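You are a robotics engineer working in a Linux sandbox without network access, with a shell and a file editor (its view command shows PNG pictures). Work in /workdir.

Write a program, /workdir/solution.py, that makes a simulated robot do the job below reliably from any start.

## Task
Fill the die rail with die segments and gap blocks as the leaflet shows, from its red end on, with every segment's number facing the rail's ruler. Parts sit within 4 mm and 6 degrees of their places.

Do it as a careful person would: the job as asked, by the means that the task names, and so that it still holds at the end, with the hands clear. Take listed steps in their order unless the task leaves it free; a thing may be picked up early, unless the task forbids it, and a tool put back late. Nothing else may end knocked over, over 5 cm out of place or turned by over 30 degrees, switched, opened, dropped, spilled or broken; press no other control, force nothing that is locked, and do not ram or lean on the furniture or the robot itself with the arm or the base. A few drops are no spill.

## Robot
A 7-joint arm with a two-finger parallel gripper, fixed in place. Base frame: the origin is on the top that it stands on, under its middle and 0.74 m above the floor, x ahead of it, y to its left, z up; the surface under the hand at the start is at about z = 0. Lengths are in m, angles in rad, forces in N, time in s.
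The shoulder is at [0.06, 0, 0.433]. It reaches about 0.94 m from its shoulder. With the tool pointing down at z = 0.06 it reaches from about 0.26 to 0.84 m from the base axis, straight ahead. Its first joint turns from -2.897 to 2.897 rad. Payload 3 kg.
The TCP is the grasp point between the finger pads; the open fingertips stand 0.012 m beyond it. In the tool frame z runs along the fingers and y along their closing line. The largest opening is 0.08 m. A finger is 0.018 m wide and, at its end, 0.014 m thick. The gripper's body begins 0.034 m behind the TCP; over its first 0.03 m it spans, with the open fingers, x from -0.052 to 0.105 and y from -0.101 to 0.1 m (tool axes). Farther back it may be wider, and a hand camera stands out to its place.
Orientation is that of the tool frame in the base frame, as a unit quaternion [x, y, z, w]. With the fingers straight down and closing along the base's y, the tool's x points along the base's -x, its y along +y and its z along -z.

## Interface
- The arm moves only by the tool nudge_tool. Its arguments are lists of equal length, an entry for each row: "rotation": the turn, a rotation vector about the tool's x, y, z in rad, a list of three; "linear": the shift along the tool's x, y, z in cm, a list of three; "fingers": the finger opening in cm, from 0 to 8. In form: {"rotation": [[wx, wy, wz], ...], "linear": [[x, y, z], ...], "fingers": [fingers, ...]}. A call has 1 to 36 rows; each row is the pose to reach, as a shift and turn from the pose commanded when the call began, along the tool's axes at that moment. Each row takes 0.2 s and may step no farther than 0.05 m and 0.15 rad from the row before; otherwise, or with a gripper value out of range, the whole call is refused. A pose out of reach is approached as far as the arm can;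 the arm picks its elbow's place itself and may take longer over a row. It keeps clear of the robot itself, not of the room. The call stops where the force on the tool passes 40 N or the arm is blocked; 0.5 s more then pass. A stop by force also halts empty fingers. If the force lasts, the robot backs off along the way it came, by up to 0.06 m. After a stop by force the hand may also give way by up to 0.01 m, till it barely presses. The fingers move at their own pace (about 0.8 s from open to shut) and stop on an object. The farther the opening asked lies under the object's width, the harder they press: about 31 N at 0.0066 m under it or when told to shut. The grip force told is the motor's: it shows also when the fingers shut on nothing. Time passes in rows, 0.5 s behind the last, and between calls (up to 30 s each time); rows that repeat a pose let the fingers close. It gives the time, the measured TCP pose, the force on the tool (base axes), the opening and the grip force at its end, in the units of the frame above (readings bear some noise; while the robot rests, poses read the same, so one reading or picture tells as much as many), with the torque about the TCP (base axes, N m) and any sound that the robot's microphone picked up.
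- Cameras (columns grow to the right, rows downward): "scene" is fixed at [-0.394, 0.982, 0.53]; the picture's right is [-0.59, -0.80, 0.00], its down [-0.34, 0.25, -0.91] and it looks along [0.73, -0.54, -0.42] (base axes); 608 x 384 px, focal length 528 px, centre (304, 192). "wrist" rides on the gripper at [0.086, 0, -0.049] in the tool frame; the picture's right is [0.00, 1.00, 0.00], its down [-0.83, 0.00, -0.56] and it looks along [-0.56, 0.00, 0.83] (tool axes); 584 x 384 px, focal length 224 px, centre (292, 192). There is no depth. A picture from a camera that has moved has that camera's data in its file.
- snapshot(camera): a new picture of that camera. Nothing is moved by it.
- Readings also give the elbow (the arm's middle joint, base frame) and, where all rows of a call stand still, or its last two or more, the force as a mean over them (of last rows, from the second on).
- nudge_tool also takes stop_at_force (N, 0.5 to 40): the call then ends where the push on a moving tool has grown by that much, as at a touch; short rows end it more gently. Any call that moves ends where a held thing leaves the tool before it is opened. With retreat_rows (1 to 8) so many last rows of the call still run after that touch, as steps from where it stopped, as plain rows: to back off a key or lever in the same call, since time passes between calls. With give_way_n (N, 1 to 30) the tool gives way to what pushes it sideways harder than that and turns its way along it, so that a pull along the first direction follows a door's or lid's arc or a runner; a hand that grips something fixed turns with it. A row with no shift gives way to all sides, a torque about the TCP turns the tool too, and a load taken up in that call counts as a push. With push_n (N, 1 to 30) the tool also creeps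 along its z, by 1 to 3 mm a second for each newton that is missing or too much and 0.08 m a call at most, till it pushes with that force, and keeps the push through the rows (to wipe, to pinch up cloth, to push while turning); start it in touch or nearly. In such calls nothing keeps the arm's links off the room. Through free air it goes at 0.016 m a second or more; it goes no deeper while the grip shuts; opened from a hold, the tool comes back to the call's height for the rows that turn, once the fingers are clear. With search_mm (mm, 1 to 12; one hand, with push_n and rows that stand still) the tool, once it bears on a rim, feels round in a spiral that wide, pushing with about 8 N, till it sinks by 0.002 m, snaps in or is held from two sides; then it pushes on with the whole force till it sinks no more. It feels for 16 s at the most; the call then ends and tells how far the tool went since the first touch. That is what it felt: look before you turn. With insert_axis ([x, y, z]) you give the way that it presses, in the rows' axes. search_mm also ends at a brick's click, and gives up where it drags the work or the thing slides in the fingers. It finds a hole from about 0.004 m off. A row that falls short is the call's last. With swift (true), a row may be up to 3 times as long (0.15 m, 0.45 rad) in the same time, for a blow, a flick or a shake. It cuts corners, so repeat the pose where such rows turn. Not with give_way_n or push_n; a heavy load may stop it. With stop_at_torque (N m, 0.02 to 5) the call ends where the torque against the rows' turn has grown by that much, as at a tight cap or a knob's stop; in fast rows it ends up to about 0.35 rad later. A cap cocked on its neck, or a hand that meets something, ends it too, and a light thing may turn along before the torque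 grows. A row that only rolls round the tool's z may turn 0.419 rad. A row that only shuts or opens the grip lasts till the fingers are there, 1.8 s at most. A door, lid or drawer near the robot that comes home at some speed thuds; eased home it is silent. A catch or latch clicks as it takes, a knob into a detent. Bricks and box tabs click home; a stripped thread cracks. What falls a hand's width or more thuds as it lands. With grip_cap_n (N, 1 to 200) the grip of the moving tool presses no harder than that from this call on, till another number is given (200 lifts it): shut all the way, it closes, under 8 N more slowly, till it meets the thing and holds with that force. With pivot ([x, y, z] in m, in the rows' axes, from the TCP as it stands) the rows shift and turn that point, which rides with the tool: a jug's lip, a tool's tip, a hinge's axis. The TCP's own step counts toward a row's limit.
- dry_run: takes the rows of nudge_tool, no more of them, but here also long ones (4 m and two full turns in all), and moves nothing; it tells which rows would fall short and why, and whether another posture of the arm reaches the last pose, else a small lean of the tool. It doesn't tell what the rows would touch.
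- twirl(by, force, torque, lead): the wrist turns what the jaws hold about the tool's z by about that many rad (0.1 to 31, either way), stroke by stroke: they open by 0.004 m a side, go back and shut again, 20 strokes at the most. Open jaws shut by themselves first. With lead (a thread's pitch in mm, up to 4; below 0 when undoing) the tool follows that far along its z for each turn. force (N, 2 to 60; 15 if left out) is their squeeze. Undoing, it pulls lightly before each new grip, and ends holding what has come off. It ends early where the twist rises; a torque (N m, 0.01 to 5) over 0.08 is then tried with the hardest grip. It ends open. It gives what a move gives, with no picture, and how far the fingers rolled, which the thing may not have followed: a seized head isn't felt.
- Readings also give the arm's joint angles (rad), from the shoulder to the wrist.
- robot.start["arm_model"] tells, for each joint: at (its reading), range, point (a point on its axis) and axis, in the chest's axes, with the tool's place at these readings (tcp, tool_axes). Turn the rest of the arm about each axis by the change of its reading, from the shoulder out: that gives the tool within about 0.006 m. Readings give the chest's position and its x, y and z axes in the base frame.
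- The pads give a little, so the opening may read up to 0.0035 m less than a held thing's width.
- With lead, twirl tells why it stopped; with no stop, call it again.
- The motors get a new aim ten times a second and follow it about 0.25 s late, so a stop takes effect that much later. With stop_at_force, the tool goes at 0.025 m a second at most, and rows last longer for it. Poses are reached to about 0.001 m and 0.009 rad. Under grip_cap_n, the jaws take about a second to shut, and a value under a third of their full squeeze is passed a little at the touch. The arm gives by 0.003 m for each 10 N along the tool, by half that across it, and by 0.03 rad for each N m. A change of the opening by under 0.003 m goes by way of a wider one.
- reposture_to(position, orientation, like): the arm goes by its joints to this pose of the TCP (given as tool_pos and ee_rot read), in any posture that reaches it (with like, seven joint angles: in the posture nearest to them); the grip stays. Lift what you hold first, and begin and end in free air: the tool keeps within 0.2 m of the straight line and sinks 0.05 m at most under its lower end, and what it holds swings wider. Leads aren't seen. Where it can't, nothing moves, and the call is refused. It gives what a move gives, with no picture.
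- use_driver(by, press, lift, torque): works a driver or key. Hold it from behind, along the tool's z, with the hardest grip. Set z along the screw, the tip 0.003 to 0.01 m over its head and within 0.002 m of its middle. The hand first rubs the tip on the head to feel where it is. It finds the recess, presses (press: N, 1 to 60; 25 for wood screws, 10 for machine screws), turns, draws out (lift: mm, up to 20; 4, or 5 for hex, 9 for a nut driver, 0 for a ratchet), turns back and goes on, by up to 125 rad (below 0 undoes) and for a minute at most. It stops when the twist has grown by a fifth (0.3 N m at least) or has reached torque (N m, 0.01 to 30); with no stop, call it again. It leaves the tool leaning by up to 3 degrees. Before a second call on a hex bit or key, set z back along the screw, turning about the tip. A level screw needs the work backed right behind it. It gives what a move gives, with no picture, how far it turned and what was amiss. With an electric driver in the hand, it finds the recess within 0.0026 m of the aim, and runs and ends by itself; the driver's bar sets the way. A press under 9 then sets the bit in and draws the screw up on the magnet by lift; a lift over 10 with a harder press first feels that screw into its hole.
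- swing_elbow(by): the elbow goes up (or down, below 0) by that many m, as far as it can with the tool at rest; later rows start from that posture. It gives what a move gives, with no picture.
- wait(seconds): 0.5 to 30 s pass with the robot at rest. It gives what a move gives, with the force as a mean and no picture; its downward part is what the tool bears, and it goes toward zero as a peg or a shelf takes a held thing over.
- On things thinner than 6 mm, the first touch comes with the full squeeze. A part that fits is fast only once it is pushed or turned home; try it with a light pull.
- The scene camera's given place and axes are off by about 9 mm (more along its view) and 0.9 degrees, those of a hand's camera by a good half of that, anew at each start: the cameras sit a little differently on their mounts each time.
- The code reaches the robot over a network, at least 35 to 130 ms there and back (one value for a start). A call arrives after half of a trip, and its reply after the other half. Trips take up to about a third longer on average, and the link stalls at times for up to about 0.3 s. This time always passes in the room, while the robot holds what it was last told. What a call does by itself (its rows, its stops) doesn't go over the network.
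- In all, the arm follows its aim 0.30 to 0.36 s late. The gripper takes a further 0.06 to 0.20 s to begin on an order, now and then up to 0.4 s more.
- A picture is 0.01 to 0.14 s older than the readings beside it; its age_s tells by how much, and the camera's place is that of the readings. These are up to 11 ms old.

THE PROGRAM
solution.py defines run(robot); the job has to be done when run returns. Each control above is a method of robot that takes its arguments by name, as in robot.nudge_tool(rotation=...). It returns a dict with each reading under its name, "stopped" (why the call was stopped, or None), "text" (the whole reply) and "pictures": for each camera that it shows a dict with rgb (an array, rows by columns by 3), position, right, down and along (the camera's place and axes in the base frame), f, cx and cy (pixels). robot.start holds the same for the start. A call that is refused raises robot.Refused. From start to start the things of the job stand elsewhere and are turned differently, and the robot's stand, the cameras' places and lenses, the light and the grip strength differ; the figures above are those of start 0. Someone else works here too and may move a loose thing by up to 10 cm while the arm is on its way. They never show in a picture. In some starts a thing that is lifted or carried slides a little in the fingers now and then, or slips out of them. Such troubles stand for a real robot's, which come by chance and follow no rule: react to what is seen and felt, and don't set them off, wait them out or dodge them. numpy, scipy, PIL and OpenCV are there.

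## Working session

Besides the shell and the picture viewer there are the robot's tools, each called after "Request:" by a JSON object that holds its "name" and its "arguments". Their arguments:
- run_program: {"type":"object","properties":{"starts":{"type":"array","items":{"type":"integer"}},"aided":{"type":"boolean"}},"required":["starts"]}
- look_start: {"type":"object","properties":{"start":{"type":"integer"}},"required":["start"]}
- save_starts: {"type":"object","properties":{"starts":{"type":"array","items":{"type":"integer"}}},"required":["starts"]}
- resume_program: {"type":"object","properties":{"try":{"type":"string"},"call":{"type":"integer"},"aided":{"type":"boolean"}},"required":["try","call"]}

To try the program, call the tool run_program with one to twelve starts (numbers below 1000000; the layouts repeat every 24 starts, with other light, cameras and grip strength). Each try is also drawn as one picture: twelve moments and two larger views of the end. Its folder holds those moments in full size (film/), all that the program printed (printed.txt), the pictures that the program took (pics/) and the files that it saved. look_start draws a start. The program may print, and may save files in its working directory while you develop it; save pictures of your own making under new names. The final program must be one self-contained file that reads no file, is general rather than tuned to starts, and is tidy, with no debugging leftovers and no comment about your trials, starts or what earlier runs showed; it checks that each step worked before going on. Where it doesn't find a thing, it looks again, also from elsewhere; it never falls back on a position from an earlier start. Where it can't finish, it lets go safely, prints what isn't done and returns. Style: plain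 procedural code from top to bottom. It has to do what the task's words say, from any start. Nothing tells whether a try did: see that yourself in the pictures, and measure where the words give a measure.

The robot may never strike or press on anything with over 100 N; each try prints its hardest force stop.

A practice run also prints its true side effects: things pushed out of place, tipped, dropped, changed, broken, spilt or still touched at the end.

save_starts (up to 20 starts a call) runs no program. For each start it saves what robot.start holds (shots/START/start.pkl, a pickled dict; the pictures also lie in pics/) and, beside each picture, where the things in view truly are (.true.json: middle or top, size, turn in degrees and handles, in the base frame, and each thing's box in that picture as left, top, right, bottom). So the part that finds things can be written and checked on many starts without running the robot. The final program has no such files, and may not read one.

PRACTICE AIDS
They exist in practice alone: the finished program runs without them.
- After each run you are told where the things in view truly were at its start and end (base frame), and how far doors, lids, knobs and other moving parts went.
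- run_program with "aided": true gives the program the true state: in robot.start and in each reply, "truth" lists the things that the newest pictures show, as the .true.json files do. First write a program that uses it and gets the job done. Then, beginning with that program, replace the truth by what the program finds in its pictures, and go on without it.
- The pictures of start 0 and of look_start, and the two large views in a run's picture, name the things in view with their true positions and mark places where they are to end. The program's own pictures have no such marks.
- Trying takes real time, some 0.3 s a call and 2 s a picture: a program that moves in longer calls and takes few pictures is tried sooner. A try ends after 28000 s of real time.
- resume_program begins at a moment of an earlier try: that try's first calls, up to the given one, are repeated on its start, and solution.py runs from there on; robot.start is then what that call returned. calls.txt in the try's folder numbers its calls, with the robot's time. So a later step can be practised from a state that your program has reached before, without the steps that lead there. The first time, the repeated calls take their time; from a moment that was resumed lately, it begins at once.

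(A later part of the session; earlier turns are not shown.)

```bash
cd /workdir && ls -la . src dev runs | head -120 && wc -l src/*.py
```

```text
.:
total 116
drwxr-xr-x 10 agent agent  4096 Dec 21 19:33 .
drwxr-xr-x 22 root  root   4096 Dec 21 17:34 ..
drwx------  3 agent agent  4096 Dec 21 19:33 .config
drwxr-xr-x  2 agent agent  4096 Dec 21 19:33 __pycache__
drwxr-xr-x  2 agent agent  4096 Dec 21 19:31 dev
drwxr-xr-x  2 agent agent  4096 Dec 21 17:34 pics
drwxr-xr-x 50 agent agent  4096 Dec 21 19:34 runs
drwxr-xr-x 26 agent agent  4096 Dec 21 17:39 shots
-rw-r--r--  1 agent agent 74345 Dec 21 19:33 solution.py
drwxr-xr-x  2 agent agent  4096 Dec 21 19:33 src
drwxr-xr-x  3 agent agent  4096 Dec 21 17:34 start0

dev:
total 17096
drwxr-xr-x  2 agent agent    4096 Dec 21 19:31 .
drwxr-xr-x 10 agent agent    4096 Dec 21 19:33 ..
-rw-r--r--  1 agent agent 1545661 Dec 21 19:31 a.png
-rw-r--r--  1 agent agent  218980 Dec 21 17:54 b.png
-rw-r--r--  1 agent agent    1937 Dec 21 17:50 ba.py
-rw-r--r--  1 agent agent    1426 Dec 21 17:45 base.py
-rwxr-xr-x  1 agent agent     261 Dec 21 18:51 both.sh
-rw-r--r--  1 agent agent  856292 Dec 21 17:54 c.png
-rw-r--r--  1 agent agent     176 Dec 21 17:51 cal0.npy
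-rw-r--r--  1 agent agent     935 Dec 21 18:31 collect.py
-rw-r--r--  1 agent agent    3538 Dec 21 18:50 draw.py
-rw-r--r--  1 agent agent     924 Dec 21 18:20 fit007.pkl
-rw-r--r--  1 agent agent     958 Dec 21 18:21 fit007b.pkl
-rw-r--r--  1 agent agent     699 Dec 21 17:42 grid.py
-rw-r--r--  1 agent agent    1336 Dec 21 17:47 handview.py
-rw-r--r--  1 agent agent     903 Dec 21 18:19 lib.py
-rw-r--r--  1 agent agent 3520578 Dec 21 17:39 m0.png
-rw-r--r--  1 agent agent 3398348 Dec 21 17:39 m1.png
-rw-r--r--  1 agent agent 3526651 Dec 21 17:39 m2.png
-rw-r--r--  1 agent agent 3434677 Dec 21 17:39 m3.png
-rwxr-xr-x  1 agent agent      91 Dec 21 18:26 mk.sh
-rw-r--r--  1 agent agent     691 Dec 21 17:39 mont.py
-rw-r--r--  1 agent agent    1922 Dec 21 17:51 rect.py
-rw-r--r--  1 agent agent    1033 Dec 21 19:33 shim.py
-rw-r--r--  1 agent agent    1025 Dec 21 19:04 t_carve.py
-rw-r--r--  1 agent agent     649 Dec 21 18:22 t_col.py
-rw-r--r--  1 agent agent    3100 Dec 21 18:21 t_dims.py
-rw-r--r--  1 agent agent    1352 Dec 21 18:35 t_find.py
-rw-r--r--  1 agent agent     689 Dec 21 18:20 t_fit.py
-rw-r--r--  1 agent agent    1186 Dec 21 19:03 t_id.py
-rw-r--r--  1 agent agent     911 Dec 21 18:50 t_id2.py
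-rw-r--r--  1 agent agent     736 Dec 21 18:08 t_ik.py
-rw-r--r--  1 agent agent     938 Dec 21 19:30 t_leaf.py
-rw-r--r--  1 agent agent    1063 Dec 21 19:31 t_leaf2.py
-rw-r--r--  1 agent agent     814 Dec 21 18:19 t_mos.py
-rw-r--r--  1 agent agent    2212 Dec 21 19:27 t_plan.py
-rw-r--r--  1 agent agent     667 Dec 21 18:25 t_plate.py
-rw-r--r--  1 agent agent     797 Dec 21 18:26 t_plate2.py
-rw-r--r--  1 agent agent     487 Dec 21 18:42 t_show.py
-rw-r--r--  1 agent agent    2589 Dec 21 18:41 t_tone.py
-rw-r--r--  1 agent agent     829 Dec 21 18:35 t_x.py
-rw-r--r--  1 agent agent  845449 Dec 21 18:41 tones.pkl
-rw-r--r--  1 agent agent     968 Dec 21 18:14 wide.py

runs:
total 200
drwxr-xr-x 50 agent agent 4096 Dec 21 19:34 .
drwxr-xr-x 10 agent agent 4096 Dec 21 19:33 ..
drwxr-xr-x  3 agent agent 4096 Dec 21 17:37 002_start1
drwxr-xr-x  4 agent agent 4096 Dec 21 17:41 004_start0
drwxr-xr-x  4 agent agent 4096 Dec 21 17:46 005_start10
drwxr-xr-x  4 agent agent 4096 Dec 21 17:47 006_start34
drwxr-xr-x  4 agent agent 4096 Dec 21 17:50 007_start0
drwxr-xr-x  4 agent agent 4096 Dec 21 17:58 008_start0
drwxr-xr-x  4 agent agent 4096 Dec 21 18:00 009_start0
drwxr-xr-x  4 agent agent 4096 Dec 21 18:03 010_start10
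drwxr-xr-x  4 agent agent 4096 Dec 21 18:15 011_start24
drwxr-xr-x  4 agent agent 4096 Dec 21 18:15 011_start41
drwxr-xr-x  4 agent agent 4096 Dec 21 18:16 012_start25
drwxr-xr-x  4 agent agent 4096 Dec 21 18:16 012_start26
drwxr-xr-x  4 agent agent 4096 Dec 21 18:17 012_start27
drwxr-xr-x  4 agent agent 4096 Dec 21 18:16 012_start28
drwxr-xr-x  4 agent agent 4096 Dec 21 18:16 012_start29
drwxr-xr-x  4 agent agent 4096 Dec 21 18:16 012_start30
drwxr-xr-x  4 agent agent 4096 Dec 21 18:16 012_start31
drwxr-xr-x  4 agent agent 4096 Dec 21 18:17 012_start32
drwxr-xr-x  4 agent agent 4096 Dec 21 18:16 012_start33
drwxr-xr-x  4 agent agent 4096 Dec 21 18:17 012_start35
drwxr-xr-x  4 agent agent 4096 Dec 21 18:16 012_start58
drwxr-xr-x  4 agent agent 4096 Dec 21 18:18 013_start36
drwxr-xr-x  4 agent agent 4096 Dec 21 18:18 013_start37
drwxr-xr-x  4 agent agent 4096 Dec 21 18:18 013_start38
drwxr-xr-x  4 agent agent 4096 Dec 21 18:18 013_start39
drwxr-xr-x  4 agent agent 4096 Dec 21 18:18 013_start40
drwxr-xr-x  4 agent agent 4096 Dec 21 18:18 013_start42
drwxr-xr-x  4 agent agent 4096 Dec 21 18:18 013_start43
drwxr-xr-x  4 agent agent 4096 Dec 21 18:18 013_start44
drwxr-xr-x  4 agent agent 4096 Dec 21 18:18 013_start45
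drwxr-xr-x  4 agent agent 4096 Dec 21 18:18 013_start46
drwxr-xr-x  4 agent agent 4096 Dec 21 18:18 013_start47
drwxr-xr-x  4 agent agent 4096 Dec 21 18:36 014_start48
drwxr-xr-x  4 agent agent 4096 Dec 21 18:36 014_start50
drwxr-xr-x  4 agent agent 4096 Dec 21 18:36 015_start49
drwxr-xr-x  4 agent agent 4096 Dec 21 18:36 015_start51
drwxr-xr-x  4 agent agent 4096 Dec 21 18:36 015_start52
drwxr-xr-x  4 agent agent 4096 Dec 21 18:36 015_start53
drwxr-xr-x  4 agent agent 4096 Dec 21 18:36 015_start54
drwxr-xr-x  4 agent agent 4096 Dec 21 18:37 015_start55
drwxr-xr-x  4 agent agent 4096 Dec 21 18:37 015_start56
drwxr-xr-x  4 agent agent 4096 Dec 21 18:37 015_start57
drwxr-xr-x  4 agent agent 4096 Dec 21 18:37 015_start59
drwxr-xr-x  4 agent agent 4096 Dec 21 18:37 015_start65
drwxr-xr-x  4 agent agent 4096 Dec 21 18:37 015_start69
drwxr-xr-x  4 agent agent 4096 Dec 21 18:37 015_start82
drwxr-xr-x  4 agent agent 4096 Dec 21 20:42 016_start75
drwxr-xr-x  4 agent agent 4096 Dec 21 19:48 016_start90

src:
total 100
drwxr-xr-x  2 agent agent  4096 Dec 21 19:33 .
drwxr-xr-x 10 agent agent  4096 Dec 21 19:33 ..
-rw-r--r--  1 agent agent  5579 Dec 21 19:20 a_head.py
-rw-r--r--  1 agent agent  6301 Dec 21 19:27 b_shapes.py
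-rw-r--r--  1 agent agent  7404 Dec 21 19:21 c_arm.py
  142 src/a_head.py
  115 src/b_shapes.py
  146 src/c_arm.py
  104 src/d_move.py
  204 src/e_see.py
  116 src/f_fixtures.py
  282 src/g_parts.py
  172 src/i_plan.py
  185 src/j_work.py
 1466 total
```

```bash
cd /workdir && cat src/a_head.py src/b_shapes.py src/c_arm.py
```

```text
"""Fill the die rail with die segments and gap blocks as the leaflet shows.

The hand camera finds the rail, the racks, the leaflet and the parts by matching
their shapes, and is calibrated on the way. Each part is then gripped, stood up on
a free spot if need be, measured in the fingers, lowered into the rail and slid home.

Lengths are in mm and poses are 4 x 4 matrices; the robot's units appear only where
it is called. A box is a pose with three half sizes.
"""
from functools import lru_cache
from itertools import product
from types import SimpleNamespace

import cv2
import numpy as np
from scipy.sparse.csgraph import dijkstra
from scipy.spatial.transform import Rotation
from scipy.stats import qmc

X, Y, Z = np.eye(3)


# ---------------------------------------------------------------- poses and boxes

def pose(shift=(0, 0, 0), turn=(0, 0, 0)):
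    """Poses from shifts and rotation vectors in degrees; both may be stacks."""
    shift, turn = np.broadcast_arrays(np.asarray(shift, float), np.asarray(turn, float))
    out = np.zeros(shift.shape[:-1] + (4, 4))
    matrices = Rotation.from_rotvec(np.radians(turn).reshape(-1, 3)).as_matrix()
    out[..., :3, :3] = matrices.reshape(shift.shape + (3,))
    out[..., :3, 3] = shift
    out[..., 3, 3] = 1
    return out


def flat(x, y, yaw, z=0.0):
    """Poses that stand level on the table."""
    x, y, z, yaw = np.broadcast_arrays(x, y, z, yaw)
    return pose(np.stack([x, y, z], -1), yaw[..., None] * Z)


def frame(origin, y_axis, z_axis):
    """Poses with the given z axis and, as near as it can be, the given y axis."""
    origin, y_axis, z_axis = np.broadcast_arrays(origin, y_axis, unit(z_axis))
    x_axis = unit(np.cross(y_axis, z_axis))
    out = pose(origin)
    out[..., :3, :3] = np.stack([x_axis, np.cross(z_axis, x_axis), z_axis], -1)
    return out


def inverse(at):
    return np.linalg.inv(at)


def place(at, points):
    return points @ at[..., :3, :3].swapaxes(-1, -2) + at[..., None, :3, 3]


def length(vectors):
    return np.linalg.norm(vectors, axis=-1)


def unit(vectors):
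    return vectors / np.maximum(length(vectors), 1e-9)[..., None]


def turn_of(at):
    """Rotation vectors of poses, in degrees."""
    vectors = Rotation.from_matrix(at[..., :3, :3].reshape(-1, 3, 3)).as_rotvec(degrees=True)
    return vectors.reshape(at.shape[:-2] + (3,))


def heading(vector):
    return np.degrees(np.arctan2(vector[..., 1], vector[..., 0]))


def bearing(degrees):
    angle = np.radians(degrees)
    return np.stack([np.cos(angle), np.sin(angle), 0 * angle], -1)


def combinations(*axes):
    """Every combination of the values, as one array for each axis."""
    return [values.ravel() for values in np.meshgrid(*axes, indexing="ij")]


def boxes(*spans):
    """Boxes from rows of (x0, x1, y0, y1, z0, z1)."""
    spans = np.array(spans, float).reshape(-1, 3, 2)
    return pose(spans.mean(-1)), np.abs(spans[..., 1] - spans[..., 0]) / 2


def joined(groups):
    return tuple(np.concatenate(column) for column in zip(*groups))


def moved(at, group, grow=0.0):
    return at @ group[0], group[1] + grow


def separation(first, first_half, second, second_half, enough):
    """How far pairs of boxes are apart at least; below zero where they overlap."""
    back = first[:, :3, :3].swapaxes(1, 2)
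    turn = np.moveaxis(back @ second[:, :3, :3], 0, -1).copy()
    shift = np.moveaxis(back @ (second[:, :3, 3:] - first[:, :3, 3:]), 0, -1).copy()
    size, a, b = np.abs(turn), first_half.T[:, None].copy(), second_half.T[None].copy()
    apart = np.maximum((np.abs(shift) - a - (size * b).sum(1, keepdims=True)).max((0, 1)),
                       (np.abs((turn * shift).sum(0)) - b[0] - (size * a).sum(0)).max(0))
    close = apart < enough
    turn, shift, size, a, b = (values[..., close] for values in (turn, shift, size, a, b))
    one, two = [1, 2, 0], [2, 0, 1]
    edges = (np.abs(shift[two] * turn[one] - shift[one] * turn[two]) - a[one] * size[two] - a[two] * size[one]
             - b[:, one] * size[:, two] - b[:, two] * size[:, one])
    sine = np.sqrt(np.maximum(1 - turn ** 2, 1e-9))
    apart[close] = np.maximum(apart[close], np.where(sine > 0.05, edges / sine, -np.inf).max((0, 1)))
    return apart


def clearance(movers, halves, obstacles, enough=12.0):
    """The least room between each row of boxes and the obstacles, up to enough."""
    still, still_half = obstacles
    halves = np.broadcast_to(halves, movers.shape[:2] + (3,))
    backs = np.float32(inverse(still)[:, :3]).transpose(2, 1, 0).reshape(4, -1)
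    local = (np.float32(movers[..., 3]).reshape(-1, 4) @ backs).reshape(movers.shape[:2] + (3, len(still)))
    outside = (np.maximum(np.abs(local) - np.float32(still_half.T), 0) ** 2).sum(2)
    row, box, other = np.nonzero(outside < (length(halves)[..., None] + enough) ** 2)
    room = np.full(len(movers), float(enough))
    if len(row):
        apart = separation(movers[row, box], halves[row, box], still[other], still_half[other], enough)
        np.minimum.at(room, row, apart)
    return room


def ray_hits(origins, rays, at, half):
    """How many ray lengths away each ray enters the box; infinite where it misses."""
    start = (origins - at[:3, 3]) @ at[:3, :3]
    pace = 1 / (rays @ at[:3, :3] + 1e-12)
    middle, spread = -start * pace, half * np.abs(pace)
    low, high = middle - spread, middle + spread
    enter = np.maximum(np.maximum(low[..., 0], low[..., 1]), low[..., 2])
    leave = np.minimum(np.minimum(high[..., 0], high[..., 1]), high[..., 2])
    return np.where((enter < leave) & (leave > 0), enter, np.inf)


# ---------------------------------------------------------------- shapes

# Length and label tone (see tones_of) of each kind of part. A part's x runs along its length,
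# its z up from the foot of its tang, and its number faces -y.
KINDS = {"orange": (15, (-0.3, -0.12, 0.77)), "teal": (18, (-0.4, 0.08, -0.25)),
         "white": (20, (0.25, -0.19, 0.07)), "purple": (25, (-0.65, -0.67, -0.08)),
         "green": (30, (-0.55, 0.35, 0.04)), "black": (35, (-1.15, -0.15, 0.06)),
         "blue": (40, (-0.75, -0.22, -0.46)), "pink": (45, (0.07, -0.51, 0.22)),
         "red": (50, (-0.85, -0.67, 0.67)), "gap": (25, (-0.15, 0.37, 0.82))}
HALF_WIDTH, TANG = 16.0, 12.0
RAIL_ROOM, RAIL_TOP, RACK_TOP = 268.0, 35.0, 21.0
BOARD = pose((0, 0, 6), 60 * X)
BOARD_WIDTH, BOARD_HEIGHT = 420.0, 300.0
SKIN_PATCH, RIM_PITCH = 7.0, 2.5
# The turns in which a part can rest: upright, on a side, on an end, leaning or on its crest.
RESTING = np.array([0 * X, 90 * X, -90 * X, 90 * Y, -90 * Y, 49 * X, -49 * X, 180 * X])
SIDES = unit(np.array([way for way in product(range(-3, 4), repeat=3) if max(np.abs(way)) == 3], float))


def block(y0, y1, z0, z1):
    return [(y0, z0), (y1, z0), (y1, z1), (y0, z1)]


def grooved(half_width, top, half_groove, floor):
    return [(-half_width, 0), (half_width, 0), (half_width, top), (half_groove, top),
            (half_groove, floor), (-half_groove, floor), (-half_groove, top), (-half_width, top)]


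def sides_of(profile):
    """The corners, sides and outward normals of a profile (y, z) that runs anticlockwise."""
    corners = np.insert(np.array(profile, float), 0, 0, 1)
    sides = np.roll(corners, -1, 0) - corners
    return corners, sides, unit(np.cross(sides, X))


def rim_of(pitch, *prisms):
    """Points on the edges of prisms (profile, x0, x1), each with its edge's way and two faces."""
    rows = []
    for profile, start, end in prisms:
        corners, sides, normals = sides_of(profile)
        for corner, side, normal, before in zip(corners, sides, normals, np.roll(normals, 1, 0)):
            for x, way, other in ((start, (end - start) * X, before), (start, side, -X), (end, side, X)):
                count = min(int(length(way) / pitch) + 1, 24)
                rows += [(corner + x * X + way * (k + 0.5) / count, unit(way), normal, other)
                         for k in range(count)]
    return np.array(rows)


def rail_shape():
    """The rail: x runs from the inner face of its red end, and its ruler faces -y."""
    ends = [(-20, 0), (RAIL_ROOM, RAIL_ROOM + 20)]
    return SimpleNamespace(
        rim=rim_of(4, (grooved(25.7, RAIL_TOP, 8.2, RAIL_TOP - TANG), 0, RAIL_ROOM),
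                   *[(block(-26, 26, 0, 49.3), *end) for end in ends]),
        solid=boxes((0, RAIL_ROOM, -26, -7.5, 0, RAIL_TOP), (0, RAIL_ROOM, 7.5, 26, 0, RAIL_TOP),
                    (-42, RAIL_ROOM + 42, -13, 13, 0, 8), *[(*end, -26, 26, 0, 49.5) for end in ends]))


def rack_shape():
    return SimpleNamespace(
        rim=rim_of(4, (grooved(30, RACK_TOP, 7.7, RACK_TOP - TANG), -200, 200)),
        solid=boxes((-200, 200, -30, -7.5, 0, RACK_TOP), (-200, 200, 7.5, 30, 0, RACK_TOP),
                    (-200, 200, -7.5, 7.5, 0, RACK_TOP - TANG)))


def leaflet_shape():
    """The leaning board: x runs along its lower edge, and its print faces -y."""
    half, top = BOARD_WIDTH / 2, place(BOARD, BOARD_HEIGHT * Y[None])[0]
    return SimpleNamespace(
        rim=rim_of(4, ([(0, 6), (3.5, 4), top[1:] + (3.5, -2), top[1:]], -half, half)),
        solid=joined([moved(BOARD, boxes((-half, half, 0, BOARD_HEIGHT, -5, 0))),
                      boxes((-half, half, 5, 193, 0, 6))]))


@lru_cache
def part_shape(kind):
    """A part's edges and boxes, and points spread over its skin with their normals and paints."""
    half = KINDS[kind][0] / 2
    crest = [(16, 30), (-16, 30)] if kind == "gap" else \
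        [(16, 42), (13, 42), (6, 35), (-1, 42), (-5, 42), (-9, 38), (-13, 42), (-16, 42)]
    profile = [(-6.5, 0), (6.5, 0), (6.5, TANG), (16, TANG), *crest, (-16, TANG), (-6.5, TANG)]
    top = crest[0][1]
    corners, sides, normals = sides_of(profile)
    spread = qmc.Halton(2, scramble=False).random(2000)[1:]
    marks = np.concatenate([[0], np.cumsum(length(sides))])
    round_it, along = (spread[:int(2 * half * marks[-1] / SKIN_PATCH)] * (marks[-1], 2 * half)).T
    side = np.searchsorted(marks, round_it) - 1
    walls = corners[side] + unit(sides[side]) * (round_it - marks[side])[:, None] + np.outer(along - half, X)
    cap = spread[:int(32 * top / SKIN_PATCH)] * (32, top) - (16, 0)
    cap = np.array([(0, *point) for point in cap if cv2.pointPolygonTest(np.float32(profile), point, False) > 0])
    groups = [(walls, normals[side]), (cap + half * X, 0 * cap + X), (cap - half * X, 0 * cap - X)]
    order = np.argsort(np.concatenate([np.linspace(0, 1, len(points)) for points, _ in groups]))
    skin, facing = (column[order] for column in joined(groups))
    x, y, z = skin.T
    painted = (y < -13) & (z > 16) & (facing[:, 0] == 0) | (y > 15.9) & (np.hypot(x, z - 32.5) < 5.5)
    core = boxes((-half, half, -16, 16, TANG, min(top, 35)), (-half, half, -6.5, 6.5, 0, TANG))
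    rim = rim_of(RIM_PITCH, (profile, -half, half))
    rim = rim[np.argsort(spread[:len(rim), 0])]
    skin_seen, rim_seen = (np.all([np.isinf(ray_hits(points, SIDES[:, None], *box)) for box in zip(*core)], 0)
                           for points in (skin + 0.3 * facing, rim[:, 0] + 0.3 * (rim[:, 2] + rim[:, 3])))
    corners = np.concatenate([corners + half * X, corners - half * X])
    rests = pose(turn=RESTING) @ pose(-0.55 * top * Z)
    return SimpleNamespace(
        half=half, top=top, rim=rim, rim_seen=rim_seen & ((rim[:, 2:] @ SIDES.T).max(1).T > 0.12),
        solid=boxes((-half, half, -16, 16, TANG, top), (-half, half, -6.5, 6.5, 0, TANG)),
        jaws=boxes((-half, half, -16, 16, TANG, min(top, 39)), (-half, half, -16, 16, TANG, top),
                   (-half, half, -6.5, 6.5, 0, top)), weight_at=0.55 * top * Z,
        corners=corners, rests=pose(-place(rests, corners)[..., 2].min(1, keepdims=True) * Z) @ rests,
        skin=skin, facing=facing, painted=painted | (kind == "gap"), skin_seen=skin_seen)


RAIL, RACK, LEAFLET = rail_shape(), rack_shape(), leaflet_shape()
RED_END = boxes((-22, 2, -28, 28, 0, 52))


# ---------------------------------------------------------------- the arm

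SHOULDER = np.array([60.0, 0, 433])
ARM_LENGTH, WRIST_OFFSET, WRIST_BACK = 718.0, 88.0, 207.0
STAND = boxes((-200, 148, -140, 215, 68, 100), (-110, 110, -110, 110, 0, 68),
              (-100, 135, -80, 80, 100, 240), (-10, 130, -75, 75, 240, 500),
              (-205, -125, 125, 205, 100, 1500))
HAND = joined([boxes((-23, 23, -103, 103, -116, -33), (-54, -20, -24, 24, -90, -43),
                     (20, 92, -9, 9, -105, -68), (-48, 48, -48, 48, -295, -116),
                     (0, 80, -98, -20, -165, -116)),
               moved(pose((98, 0, -67), -34 * Y), boxes((-17, 17, -17, 17, -17, 17)))])
PAD_WIDTH, PAD_TOP, PAD_TIP = 9.0, -11.0, 12.0
WIDEST = 80.0


def layer(height):
    """All that lies on the table up to a height, as one box."""
    return boxes((-2000, 2000, -2000, 2000, -200, height))


def finger_boxes(opening):
    """The boxes of both fingers in the tool frame, for one opening or a stack of them."""
    spans = [(-PAD_WIDTH, PAD_WIDTH, 0, 15.5, PAD_TOP, PAD_TIP),
             (-10, 10, 9, 22, -19, PAD_TOP), (-11, 11, 13, 29, -34, -19)]
    middles, halves = boxes(*spans)
    middles = middles[:, :3, 3] + np.asarray(opening)[..., None, None] / 2 * Y
    return pose(np.concatenate([middles, middles * (1, -1, 1)], -2)), np.tile(halves, (2, 1))


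def arm_from(start):
    """The arm's joints and the boxes round its links, from the model that the robot gives."""
    model = start["arm_model"]
    chest = np.array(start["chest position"]) * 1000
    points, axes = np.array(model["point"]) * 1000 + chest, unit(np.array(model["axis"]))
    tool = frame(np.array(model["tcp"]) * 1000 + chest, *np.array(model["tool_axes"])[1:])
    forearm = frame(points[5], axes[5], axes[4])
    wrist = frame(points[5], axes[5], axes[6])
    reach = place(inverse(wrist), points[6:])[0, 0]
    links = joined([moved(frame(points[3], axes[3], axes[2]), boxes((-95, 95, -110, 110, -150, 75))),
                    moved(forearm, boxes((-70, 70, -70, 70, -400, -150),
                                         (-62, 62, -15, 135, -230, 62))),
                    moved(wrist, boxes((min(reach, 0) - 58, max(reach, 0) + 58, -62, 58, -90, 58)))])
    low, high = np.array(model["range"]).T
    return SimpleNamespace(zero=np.array(model["at"]), points=points, axes=axes, tool=tool,
                           low=low, high=high, links=links, carriers=[2, 4, 4, 5])


def link_frames(arm, joints):
    """How each link has moved from its place in the model, for a stack of postures."""
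    angle = (joints - arm.zero)[..., None, None]
    cross = np.cross(np.eye(3), arm.axes[:, None])
    steps = np.zeros(joints.shape + (4, 4))
    steps[..., :3, :3] = np.eye(3) + np.sin(angle) * cross + (1 - np.cos(angle)) * cross @ cross
    steps[..., :3, 3] = arm.points - (steps[..., :3, :3] @ arm.points[..., None])[..., 0]
    steps[..., 3, 3] = 1
    for joint in range(1, 7):
        steps[..., joint, :, :] = steps[..., joint - 1, :, :] @ steps[..., joint, :, :]
    return steps


def tool_at(arm, joints):
    return link_frames(arm, joints)[..., 6, :, :] @ arm.tool


def solve_joints(arm, targets, joints, rounds=22, tidy=0.25):
    """Postures that reach the targets, found from the given ones, and which of them do."""
    low, high = arm.low + 0.04, arm.high - 0.04
    low[3] = 0.55
    joints = np.clip(joints, low, high)
    for count in range(rounds + 1):
        frames = link_frames(arm, joints)
        tool = frames[:, 6] @ arm.tool
        turn = targets[:, :3, :3] @ tool[:, :3, :3].swapaxes(1, 2)
        spin = turn[:, [2, 0, 1], [1, 2, 0]] - turn[:, [1, 2, 0], [2, 0, 1]]
        angle = np.arctan2(length(spin), np.einsum("nii->n", turn) - 1)
        miss = np.concatenate([(targets[:, :3, 3] - tool[:, :3, 3]) / 300, unit(spin) * angle[:, None]], 1)
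        if count == rounds:
            return joints, length(miss) < 0.003
        axes = (frames[..., :3, :3] @ arm.axes[..., None])[..., 0]
        points = (frames[..., :3, :3] @ arm.points[..., None])[..., 0] + frames[..., :3, 3]
        slope = np.concatenate([np.cross(axes, tool[:, None, :3, 3] - points) / 300, axes], 2)
        wish = np.maximum(low + 0.3 - joints, 0) - np.maximum(joints - high + 0.3, 0)
        wish[:, 3] *= joints[:, 3] > 1.5
        wish[:, [2, 4]] -= joints[:, [2, 4]] * (0.25, 0.1)
        wish *= 4 * tidy * (count < rounds - 6)
        free = np.ones_like(joints)
        for _ in range(2):
            used = slope * free[..., None]
            rest = miss - np.einsum("nji,nj->ni", used, wish)
            force = np.linalg.solve(used.swapaxes(1, 2) @ used + 3e-4 * np.eye(6), rest[..., None])
            step = (used @ force)[..., 0] + wish * free
            free = free * ~(((joints >= high) & (step > 0)) | ((joints <= low) & (step < 0)))
        step *= np.minimum(1, 0.5 / (np.abs(step).max(1, keepdims=True) + 1e-9))
        joints = np.clip(joints + step, low, high)


def strain(arm, joints):
    """How awkward postures are: the elbow swung out, or a joint near its end."""
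    room = np.minimum(joints - arm.low, arm.high - joints)
    return (np.abs(joints[:, 2]) * 0.6 + np.abs(joints[:, 4]) * 0.2
            + 6 * np.maximum(0.25 - room, 0).sum(1) + 2 * np.maximum(0.9 - joints[:, 3], 0))


def in_reach(targets):
    """Which tool poses the arm is long enough for."""
    shoulder = place(inverse(targets), SHOULDER[None])[:, 0]
    return np.hypot(shoulder[:, 2] + WRIST_BACK, length(shoulder[:, :2]) - WRIST_OFFSET) < ARM_LENGTH


def postures(arm, targets):
    """The easiest elbow-up posture for each target and its strain; infinite if there is none."""
    best, cost = np.tile(arm.zero, (len(targets), 1)), np.full(len(targets), np.inf)
    wrist = place(targets, -WRIST_BACK * Z[None])[:, 0] - SHOULDER
    side = np.radians(heading(wrist))
    stretch = np.clip((length(wrist[:, :2]) - 300) / 500, 0, 1)
    roll = side - np.radians(heading(targets[:, :3, 1]) - 90)
    roll = (roll - arm.low[6] + 0.28) % (2 * np.pi) + arm.low[6] - 0.28
    for swing in (0, 0.9, -0.9):
        todo = np.nonzero((cost > 0.8) & in_reach(targets))[0]
        if not len(todo):
            break
        seeds = np.array([0, 0.3, swing, 2.7, 0, 0.3, 0]) + np.outer(stretch[todo], (0, 1, 0, -1.7, 0, 0.8, 0))
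        seeds[:, 0], seeds[:, 6] = side[todo] - swing, roll[todo]
        joints, found = solve_joints(arm, targets[todo], seeds)
        found &= (np.abs(joints[:, 2]) < 1.7) & (np.abs(joints[:, 1]) < 1.6)
        effort = np.where(found, strain(arm, joints), np.inf)
        better = effort < cost[todo]
        best[todo[better]], cost[todo[better]] = joints[better], effort[better]
    return best, cost


def hand_room(tools, opening, obstacles, load=None, enough=12.0):
    """The room round the hand, its fingers and the boxes that it holds, at each tool pose."""
    fingers, halves = finger_boxes(opening)
    room = np.minimum(clearance(tools[:, None] @ fingers, halves, obstacles, enough),
                      clearance(tools[:, None] @ HAND[0], HAND[1], obstacles, enough))
    if load is not None:
        room = np.minimum(room, clearance(tools[:, None] @ load[0], load[1], obstacles, enough))
    return room


def arm_room(arm, joints, obstacles):
    frames = link_frames(arm, joints)[:, arm.carriers]
    return clearance(frames @ arm.links[0], arm.links[1], obstacles)
```

```bash
cd /workdir && cat src/d_move.py src/e_see.py
```

```text
# ---------------------------------------------------------------- moving

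def note(world, reply):
    """Take over the readings of a reply; true if its call ran to the end."""
    world.tool = pose(np.array(reply["tool_pos"]) * 1000,
                      Rotation.from_quat(reply["ee_rot"]).as_rotvec(degrees=True))
    world.joints = np.array(reply["joint angles"])
    world.gap = reply["finger_gap"] * 1000
    world.force = np.array(reply.get("mean force", reply["contact_force"]))
    return not reply["stopped"]


def raised(at, height):
    return pose(np.multiply.outer(height, Z)) @ at


def glide(world, target, step=20.0, **options):
    """Move the tool straight to a pose nearby; true if nothing stopped it."""
    way = inverse(world.tool) @ target
    shift, turn = way[:3, 3], np.radians(turn_of(way))
    rows = min(int(max(length(shift) / step, length(turn) / 0.1)) + 1, 35)
    shares = np.minimum(np.arange(1, rows + 2) / rows, 1)[:, None]
    return note(world, world.robot.nudge_tool(
        rotation=(shares * turn).tolist(), linear=(shares * shift / 10).tolist(),
        fingers=[world.opening / 10] * len(shares), **options))


def set_fingers(world, opening):
    world.opening = float(opening)
    note(world, world.robot.nudge_tool(rotation=[[0, 0, 0]] * 3, linear=[[0, 0, 0]] * 3,
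                                       fingers=[world.opening / 10] * 3))


def load_of(world):
    """The boxes of the part in the hand, in the tool frame."""
    return None if world.held is None else moved(world.hold, world.held.shape.solid)


def room_at(world, joints, obstacles):
    """The room round the whole arm and its load, in each of the postures."""
    opening = world.opening if world.held is None else world.gap
    return np.minimum(hand_room(tool_at(world.arm, joints), opening, obstacles, load_of(world)),
                      arm_room(world.arm, joints, obstacles))


def way_between(first, last, step):
    return np.linspace(first, last, int(np.abs(last - first).max() / step) + 2)


def stopovers(world, joints):
    """Postures above the given one and drawn in from it, to go round obstacles by."""
    tool = tool_at(world.arm, joints)
    outward = unit((tool[:3, 3] - SHOULDER) * (1, 1, 0))
    spots = SHOULDER * (1, 1, 0) + np.outer((380, 460, 440), outward) + np.outer((200, 170, 380), Z)
    targets = np.concatenate([raised(tool, np.array([40, 90, 170, 260])),
                              frame(spots, tool[:3, 1], -Z)])
    found, good = solve_joints(world.arm, targets, np.tile(joints, (len(targets), 1)))
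    return found[good]


def route(world, goal):
    """The shortest clear way to a posture, as a list of postures; None if there is none."""
    obstacles = joined([world.walls, layer(world.floor)])
    nodes = np.concatenate([[world.joints, goal], stopovers(world, world.joints), stopovers(world, goal)])
    needed = np.minimum(room_at(world, nodes, obstacles) - 1.5, 10)
    needed[2:] = 10
    costs = np.abs(nodes[:, None] - nodes) @ (1, 1.5, 0.6, 1.2, 0.3, 0.4, 0.2) + 0.1
    checked = set()
    while True:
        before = dijkstra(costs, indices=1, return_predecessors=True)[1]
        if before[0] < 0:
            return None
        way = [0]
        while way[-1] != 1:
            way.append(before[way[-1]])
        legs = [leg for leg in zip(way, way[1:]) if leg not in checked]
        if not legs:
            return nodes[way[1:]]
        for a, b in legs:
            checked.add((a, b))
            if room_at(world, way_between(nodes[a], nodes[b], 0.02), obstacles).min() < min(needed[[a, b]]):
                costs[a, b] = costs[b, a] = np.inf


def travel(world, goal):
    """Go to a posture by a clear way, in short hops; true if it was reached."""
    way = route(world, goal)
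    if way is None:
        return False
    for stop in way:
        hops = int((np.abs(stop - world.joints) / (0.8, 0.5, 0.8, 0.6, 1.2, 0.9, 3)).max()) + 1
        for joints in np.linspace(world.joints, stop, hops + 1)[1:]:
            target = tool_at(world.arm, joints)
            try:
                reply = world.robot.reposture_to(
                    position=(target[:3, 3] / 1000).tolist(), like=joints.tolist(),
                    orientation=Rotation.from_matrix(target[:3, :3]).as_quat().tolist())
            except world.robot.Refused:
                return False
            if not note(world, reply) or length(world.tool[:3, 3] - target[:3, 3]) > 8:
                return False
    return True


# ---------------------------------------------------------------- pictures

MAT = np.array([4.4, 0.245, -0.03], np.float32)
HAND_ROWS = 30


def tones_of(rgb):
    """Colours as brightness, greenness and warmth, all logarithmic."""
    mixing = np.array([[0.3, -0.5, 0.5], [0.5, 1, 0], [0.2, -0.5, -0.5]], np.float32)
    return np.log(np.asarray(rgb, np.float32) + 4) @ mixing


def view_from(world, picture):
    """A picture of the hand camera, with the tone that the mat has in it."""
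    given = frame(np.array(picture["position"]) * 1000, np.array(picture["down"]), np.array(picture["along"]))
    rgb = cv2.GaussianBlur(np.array(picture["rgb"], np.float32), (0, 0), 0.6)
    tones = tones_of(rgb)
    mat = (np.abs(tones[..., 1] - MAT[1]) < 0.07) & (np.abs(tones[..., 2]) < 0.17)
    if mat.mean() > 0.04:
        world.mat = np.median(tones[mat], 0)
    return SimpleNamespace(given=given, at=given @ world.mount, rgb=rgb, mat=world.mat,
                           focal=picture["f"], centre=np.array([picture["cx"], picture["cy"]]) - 0.5,
                           size=np.array(rgb.shape[1::-1]) - (0, HAND_ROWS),
                           fingers=moved(world.tool, finger_boxes(world.gap), 2))


def project(view, points):
    """The pixels and depths of points."""
    local = (points - view.at[:3, 3]) @ view.at[:3, :3]
    depth = np.maximum(local[..., 2], 1)
    return local[..., :2] * (view.focal / depth[..., None]) + view.centre, depth


def in_frame(view, pixels, border=3):
    return ((pixels > border) & (pixels < view.size - 1 - border)).all(-1)


def sample(image, pixels):
    """The image's values at a table of pixels."""
    return cv2.remap(image, pixels.astype(np.float32), None, cv2.INTER_LINEAR, borderMode=cv2.BORDER_REPLICATE)


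def tones_at(view, pixels):
    return tones_of(sample(view.rgb, pixels)) - view.mat


def unhidden(eye, points, obstacles, slack=2.0):
    """Which points can be seen from the eye."""
    rays, free = points - eye, np.ones(points.shape[:-1], bool)
    limit = 1 - slack / length(rays)
    for at, half in zip(*obstacles):
        free &= ray_hits(eye, rays, at, half) > limit
    return free


def solids(things, grow=0.0):
    return joined([moved(thing.at, thing.shape.solid, grow) for thing in things])


def visible_rim(view, thing, obstacles):
    """The thing's edge points that the view shows."""
    rim = thing.shape.rim
    points = place(thing.at, rim[:, 0])
    toward = unit(place(inverse(thing.at), view.at[None, :3, 3]) - rim[:, 0])
    shown = ((rim[:, 2:] * toward[:, None]).sum(-1).max(1) > 0.12) & in_frame(view, project(view, points)[0], 10)
    if shown.any():
        shown[shown] = unhidden(view.at[:3, 3], points[shown], joined([obstacles, view.fingers]))
    return rim[shown]


def edge_misses(view, at, rim, reach):
    """How many pixels off the picture's edges lie from the rim, how clear they are, and how
    many pixels each rim point goes that way for a millimetre along each axis."""
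    points = place(at, rim[:, 0])
    pixels, depth = project(view, points)
    across = unit(project(view, points + rim[:, 1] @ at[:3, :3].T)[0] - pixels)[:, ::-1] * (1, -1)
    steps = np.arange(-reach - 1, reach + 1.1, 0.5)
    colours = sample(view.rgb, pixels[:, None] + steps[:, None] * across[:, None])
    change = length(colours[:, 2:] - colours[:, :-2])
    before, middle, after = change[:, :-2], change[:, 1:-1], change[:, 2:]
    peaks = np.sqrt(middle) * (middle >= before) * (middle > after) * np.exp(-(steps[2:-2] / reach) ** 2)
    best = np.arange(len(rim)), peaks.argmax(1)
    between = (after - before)[best] / (4 * middle - 2 * before - 2 * after + 1e-3)[best]
    clear = np.clip((middle[best] - 4) / 16, 0, 1) * (peaks[best] > 0)
    inward = -((pixels - view.centre) * across).sum(1)
    slope = np.column_stack([across * view.focal, inward]) / depth[:, None] @ view.at[:3, :3].T
    return steps[2:-2][best[1]] + 0.5 * np.clip(between, -1, 1), clear, points, slope


def edge_support(thing, views, obstacles):
    """The share of the thing's visible rim that has an edge on it in the pictures."""
    hits = [np.zeros(1)]
    for view in views:
        rim = visible_rim(view, thing, obstacles)
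        if len(rim):
            miss, clear = edge_misses(view, thing.at, rim, 2.5)[:2]
            hits.append((np.abs(miss) < 1.2) & (clear > 0.1))
    return np.concatenate(hits).mean()


def motion_slopes(about, points, slope):
    """The pixels gone for a shift (mm) and a turn (degrees) along the axes of a pose."""
    local = slope @ about[:3, :3]
    return np.hstack([local, np.radians(np.cross(place(inverse(about), points), local))])


def fit_edges(world, things, views, obstacles, reaches, play=(5, 5, 0, 0, 0, 3), axes=None, calibrate=False):
    """Shift the things, and the camera on its mount if asked, till their edges meet the pictures'."""
    scale = np.concatenate([np.tile(play, len(things)), np.repeat((2.0, 0.3), 3) * calibrate])
    pairs = [(view, index, visible_rim(view, thing, obstacles))
             for view in views for index, thing in enumerate(things)]
    for reach in reaches:
        pivots = [pose(thing.at[:3, 3]) @ (np.eye(4) if axes is None else pose(turn=turn_of(axes))) for thing in things]
        normal, pull = np.eye(len(scale)), np.zeros(len(scale))
        for view, index, rim in pairs:
            if len(rim):
                miss, clear, points, slope = edge_misses(view, things[index].at, rim, reach)
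                rows = np.zeros((len(rim), len(scale)))
                rows[:, 6 * index:6 * index + 6] = motion_slopes(pivots[index], points, slope)
                rows[:, -6:] = -motion_slopes(view.at, points, slope)
                rows *= scale
                weight = clear / (1 + (2.5 * miss / reach) ** 2)
                normal += (rows.T * weight) @ rows
                pull += (rows.T * weight) @ miss
        steps = pose(*(np.linalg.solve(normal, pull) * scale * 1.3).reshape(-1, 2, 3).swapaxes(0, 1))
        for thing, pivot, step in zip(things, pivots, steps):
            thing.at = pivot @ step @ inverse(pivot) @ thing.at
        world.mount = world.mount @ steps[-1]
        for view in world.views:
            view.at = view.given @ world.mount


def take_picture(world):
    view = view_from(world, world.robot.snapshot(camera="wrist")["pictures"]["wrist"])
    world.views.append(view)
    return view


def scenery(world):
    """The boxes of all that is fixed."""
    return joined([STAND] + [solids([thing]) for thing in world.fixtures])


def shows(world, view, points, within):
    """Which of the points a picture shows from above and from near enough."""
    pixels, depth = project(view, points)
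    good = (depth < within) & in_frame(view, pixels, 25) & (unit(view.at[:3, 3] - points)[:, 2] > 0.5)
    if good.any():
        good[good] = unhidden(view.at[:3, 3], points[good], joined([scenery(world), view.fingers]), 40)
    return good


def views_of(world, point, within, since=0):
    """The pictures that show a point, the newest first and only one from each side."""
    views = []
    for view in world.views[since:][::-1]:
        way = unit(view.at[:3, 3] - point)
        if shows(world, view, point[None], within)[0] \
                and all(way @ unit(other.at[:3, 3] - point) < 0.98 for other in views):
            views.append(view)
    return views


def look_at(world, point, distance, earlier=(), facing=Z, slant=28.0):
    """Take a picture of a point from a side that the earlier pictures lack; true if it was taken."""
    yaw, tilt, roll = combinations(np.arange(0, 360, 30.0), (-18.0, 0, 15, 30), (-20.0, 0, 20))
    tools = flat(0, 0, yaw) @ pose(turn=np.outer(180 + tilt, Y)) @ pose(turn=np.outer(roll, X))
    back = -tools[:, :3, :3] @ unit(world.camera[:3, 2] - 0.12 * world.camera[:3, 1])
    eyes = point + distance * back
    tools[:, :3, 3] = eyes - tools[:, :3, :3] @ world.camera[:3, 3]
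    known = np.array([unit(view.at[:3, 3] - point) for view in earlier] + [-Z])
    fresh = np.degrees(np.arccos(np.clip(back @ known.T, -1, 1))).min(1)
    merit = (np.minimum(fresh, 45) / 25 - np.abs(np.degrees(np.arccos(back @ facing)) - slant) / 30
             - length(turn_of(inverse(world.tool) @ tools)) / 400 - np.abs(roll) / 150)
    obstacles = joined([world.walls, layer(world.floor)])
    usable = (fresh > 12) & (hand_room(tools, world.opening, obstacles, load_of(world)) > 11)
    usable &= unhidden(eyes, np.broadcast_to(point, eyes.shape), scenery(world), 25)
    order = [index for index in np.argsort(-merit) if usable[index]]
    for first in range(0, len(order), 20):
        batch = order[first:first + 20]
        joints, effort = postures(world.arm, tools[batch])
        for best in np.argsort(effort - merit[batch])[:4]:
            if effort[best] < 1.2 and room_at(world, joints[best:best + 1], obstacles)[0] > 11 \
                    and travel(world, joints[best]):
                take_picture(world)
                return True
    return False


def cover(world, points, distance, count, since=0):
    """See to it that so many pictures, from a given one on, show each point from about that near."""
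    tries = np.zeros(len(points), int)
    while True:
        reach = distance * 1.3 ** np.maximum(tries - count, 0)
        seen = sum((shows(world, view, points, 1.25 * reach) for view in world.views[since:]), 0 * tries)
        wanting = np.nonzero((seen < count) & (tries < count + 3))[0]
        if not len(wanting):
            return
        first = wanting[0]
        group = wanting[length(points[wanting] - points[first]) < (0.8 * distance if tries[first] < count else 1)]
        tries[first] += 1
        look_at(world, points[group].mean(0), reach[first], views_of(world, points[first], 1.25 * reach[first], since))
```

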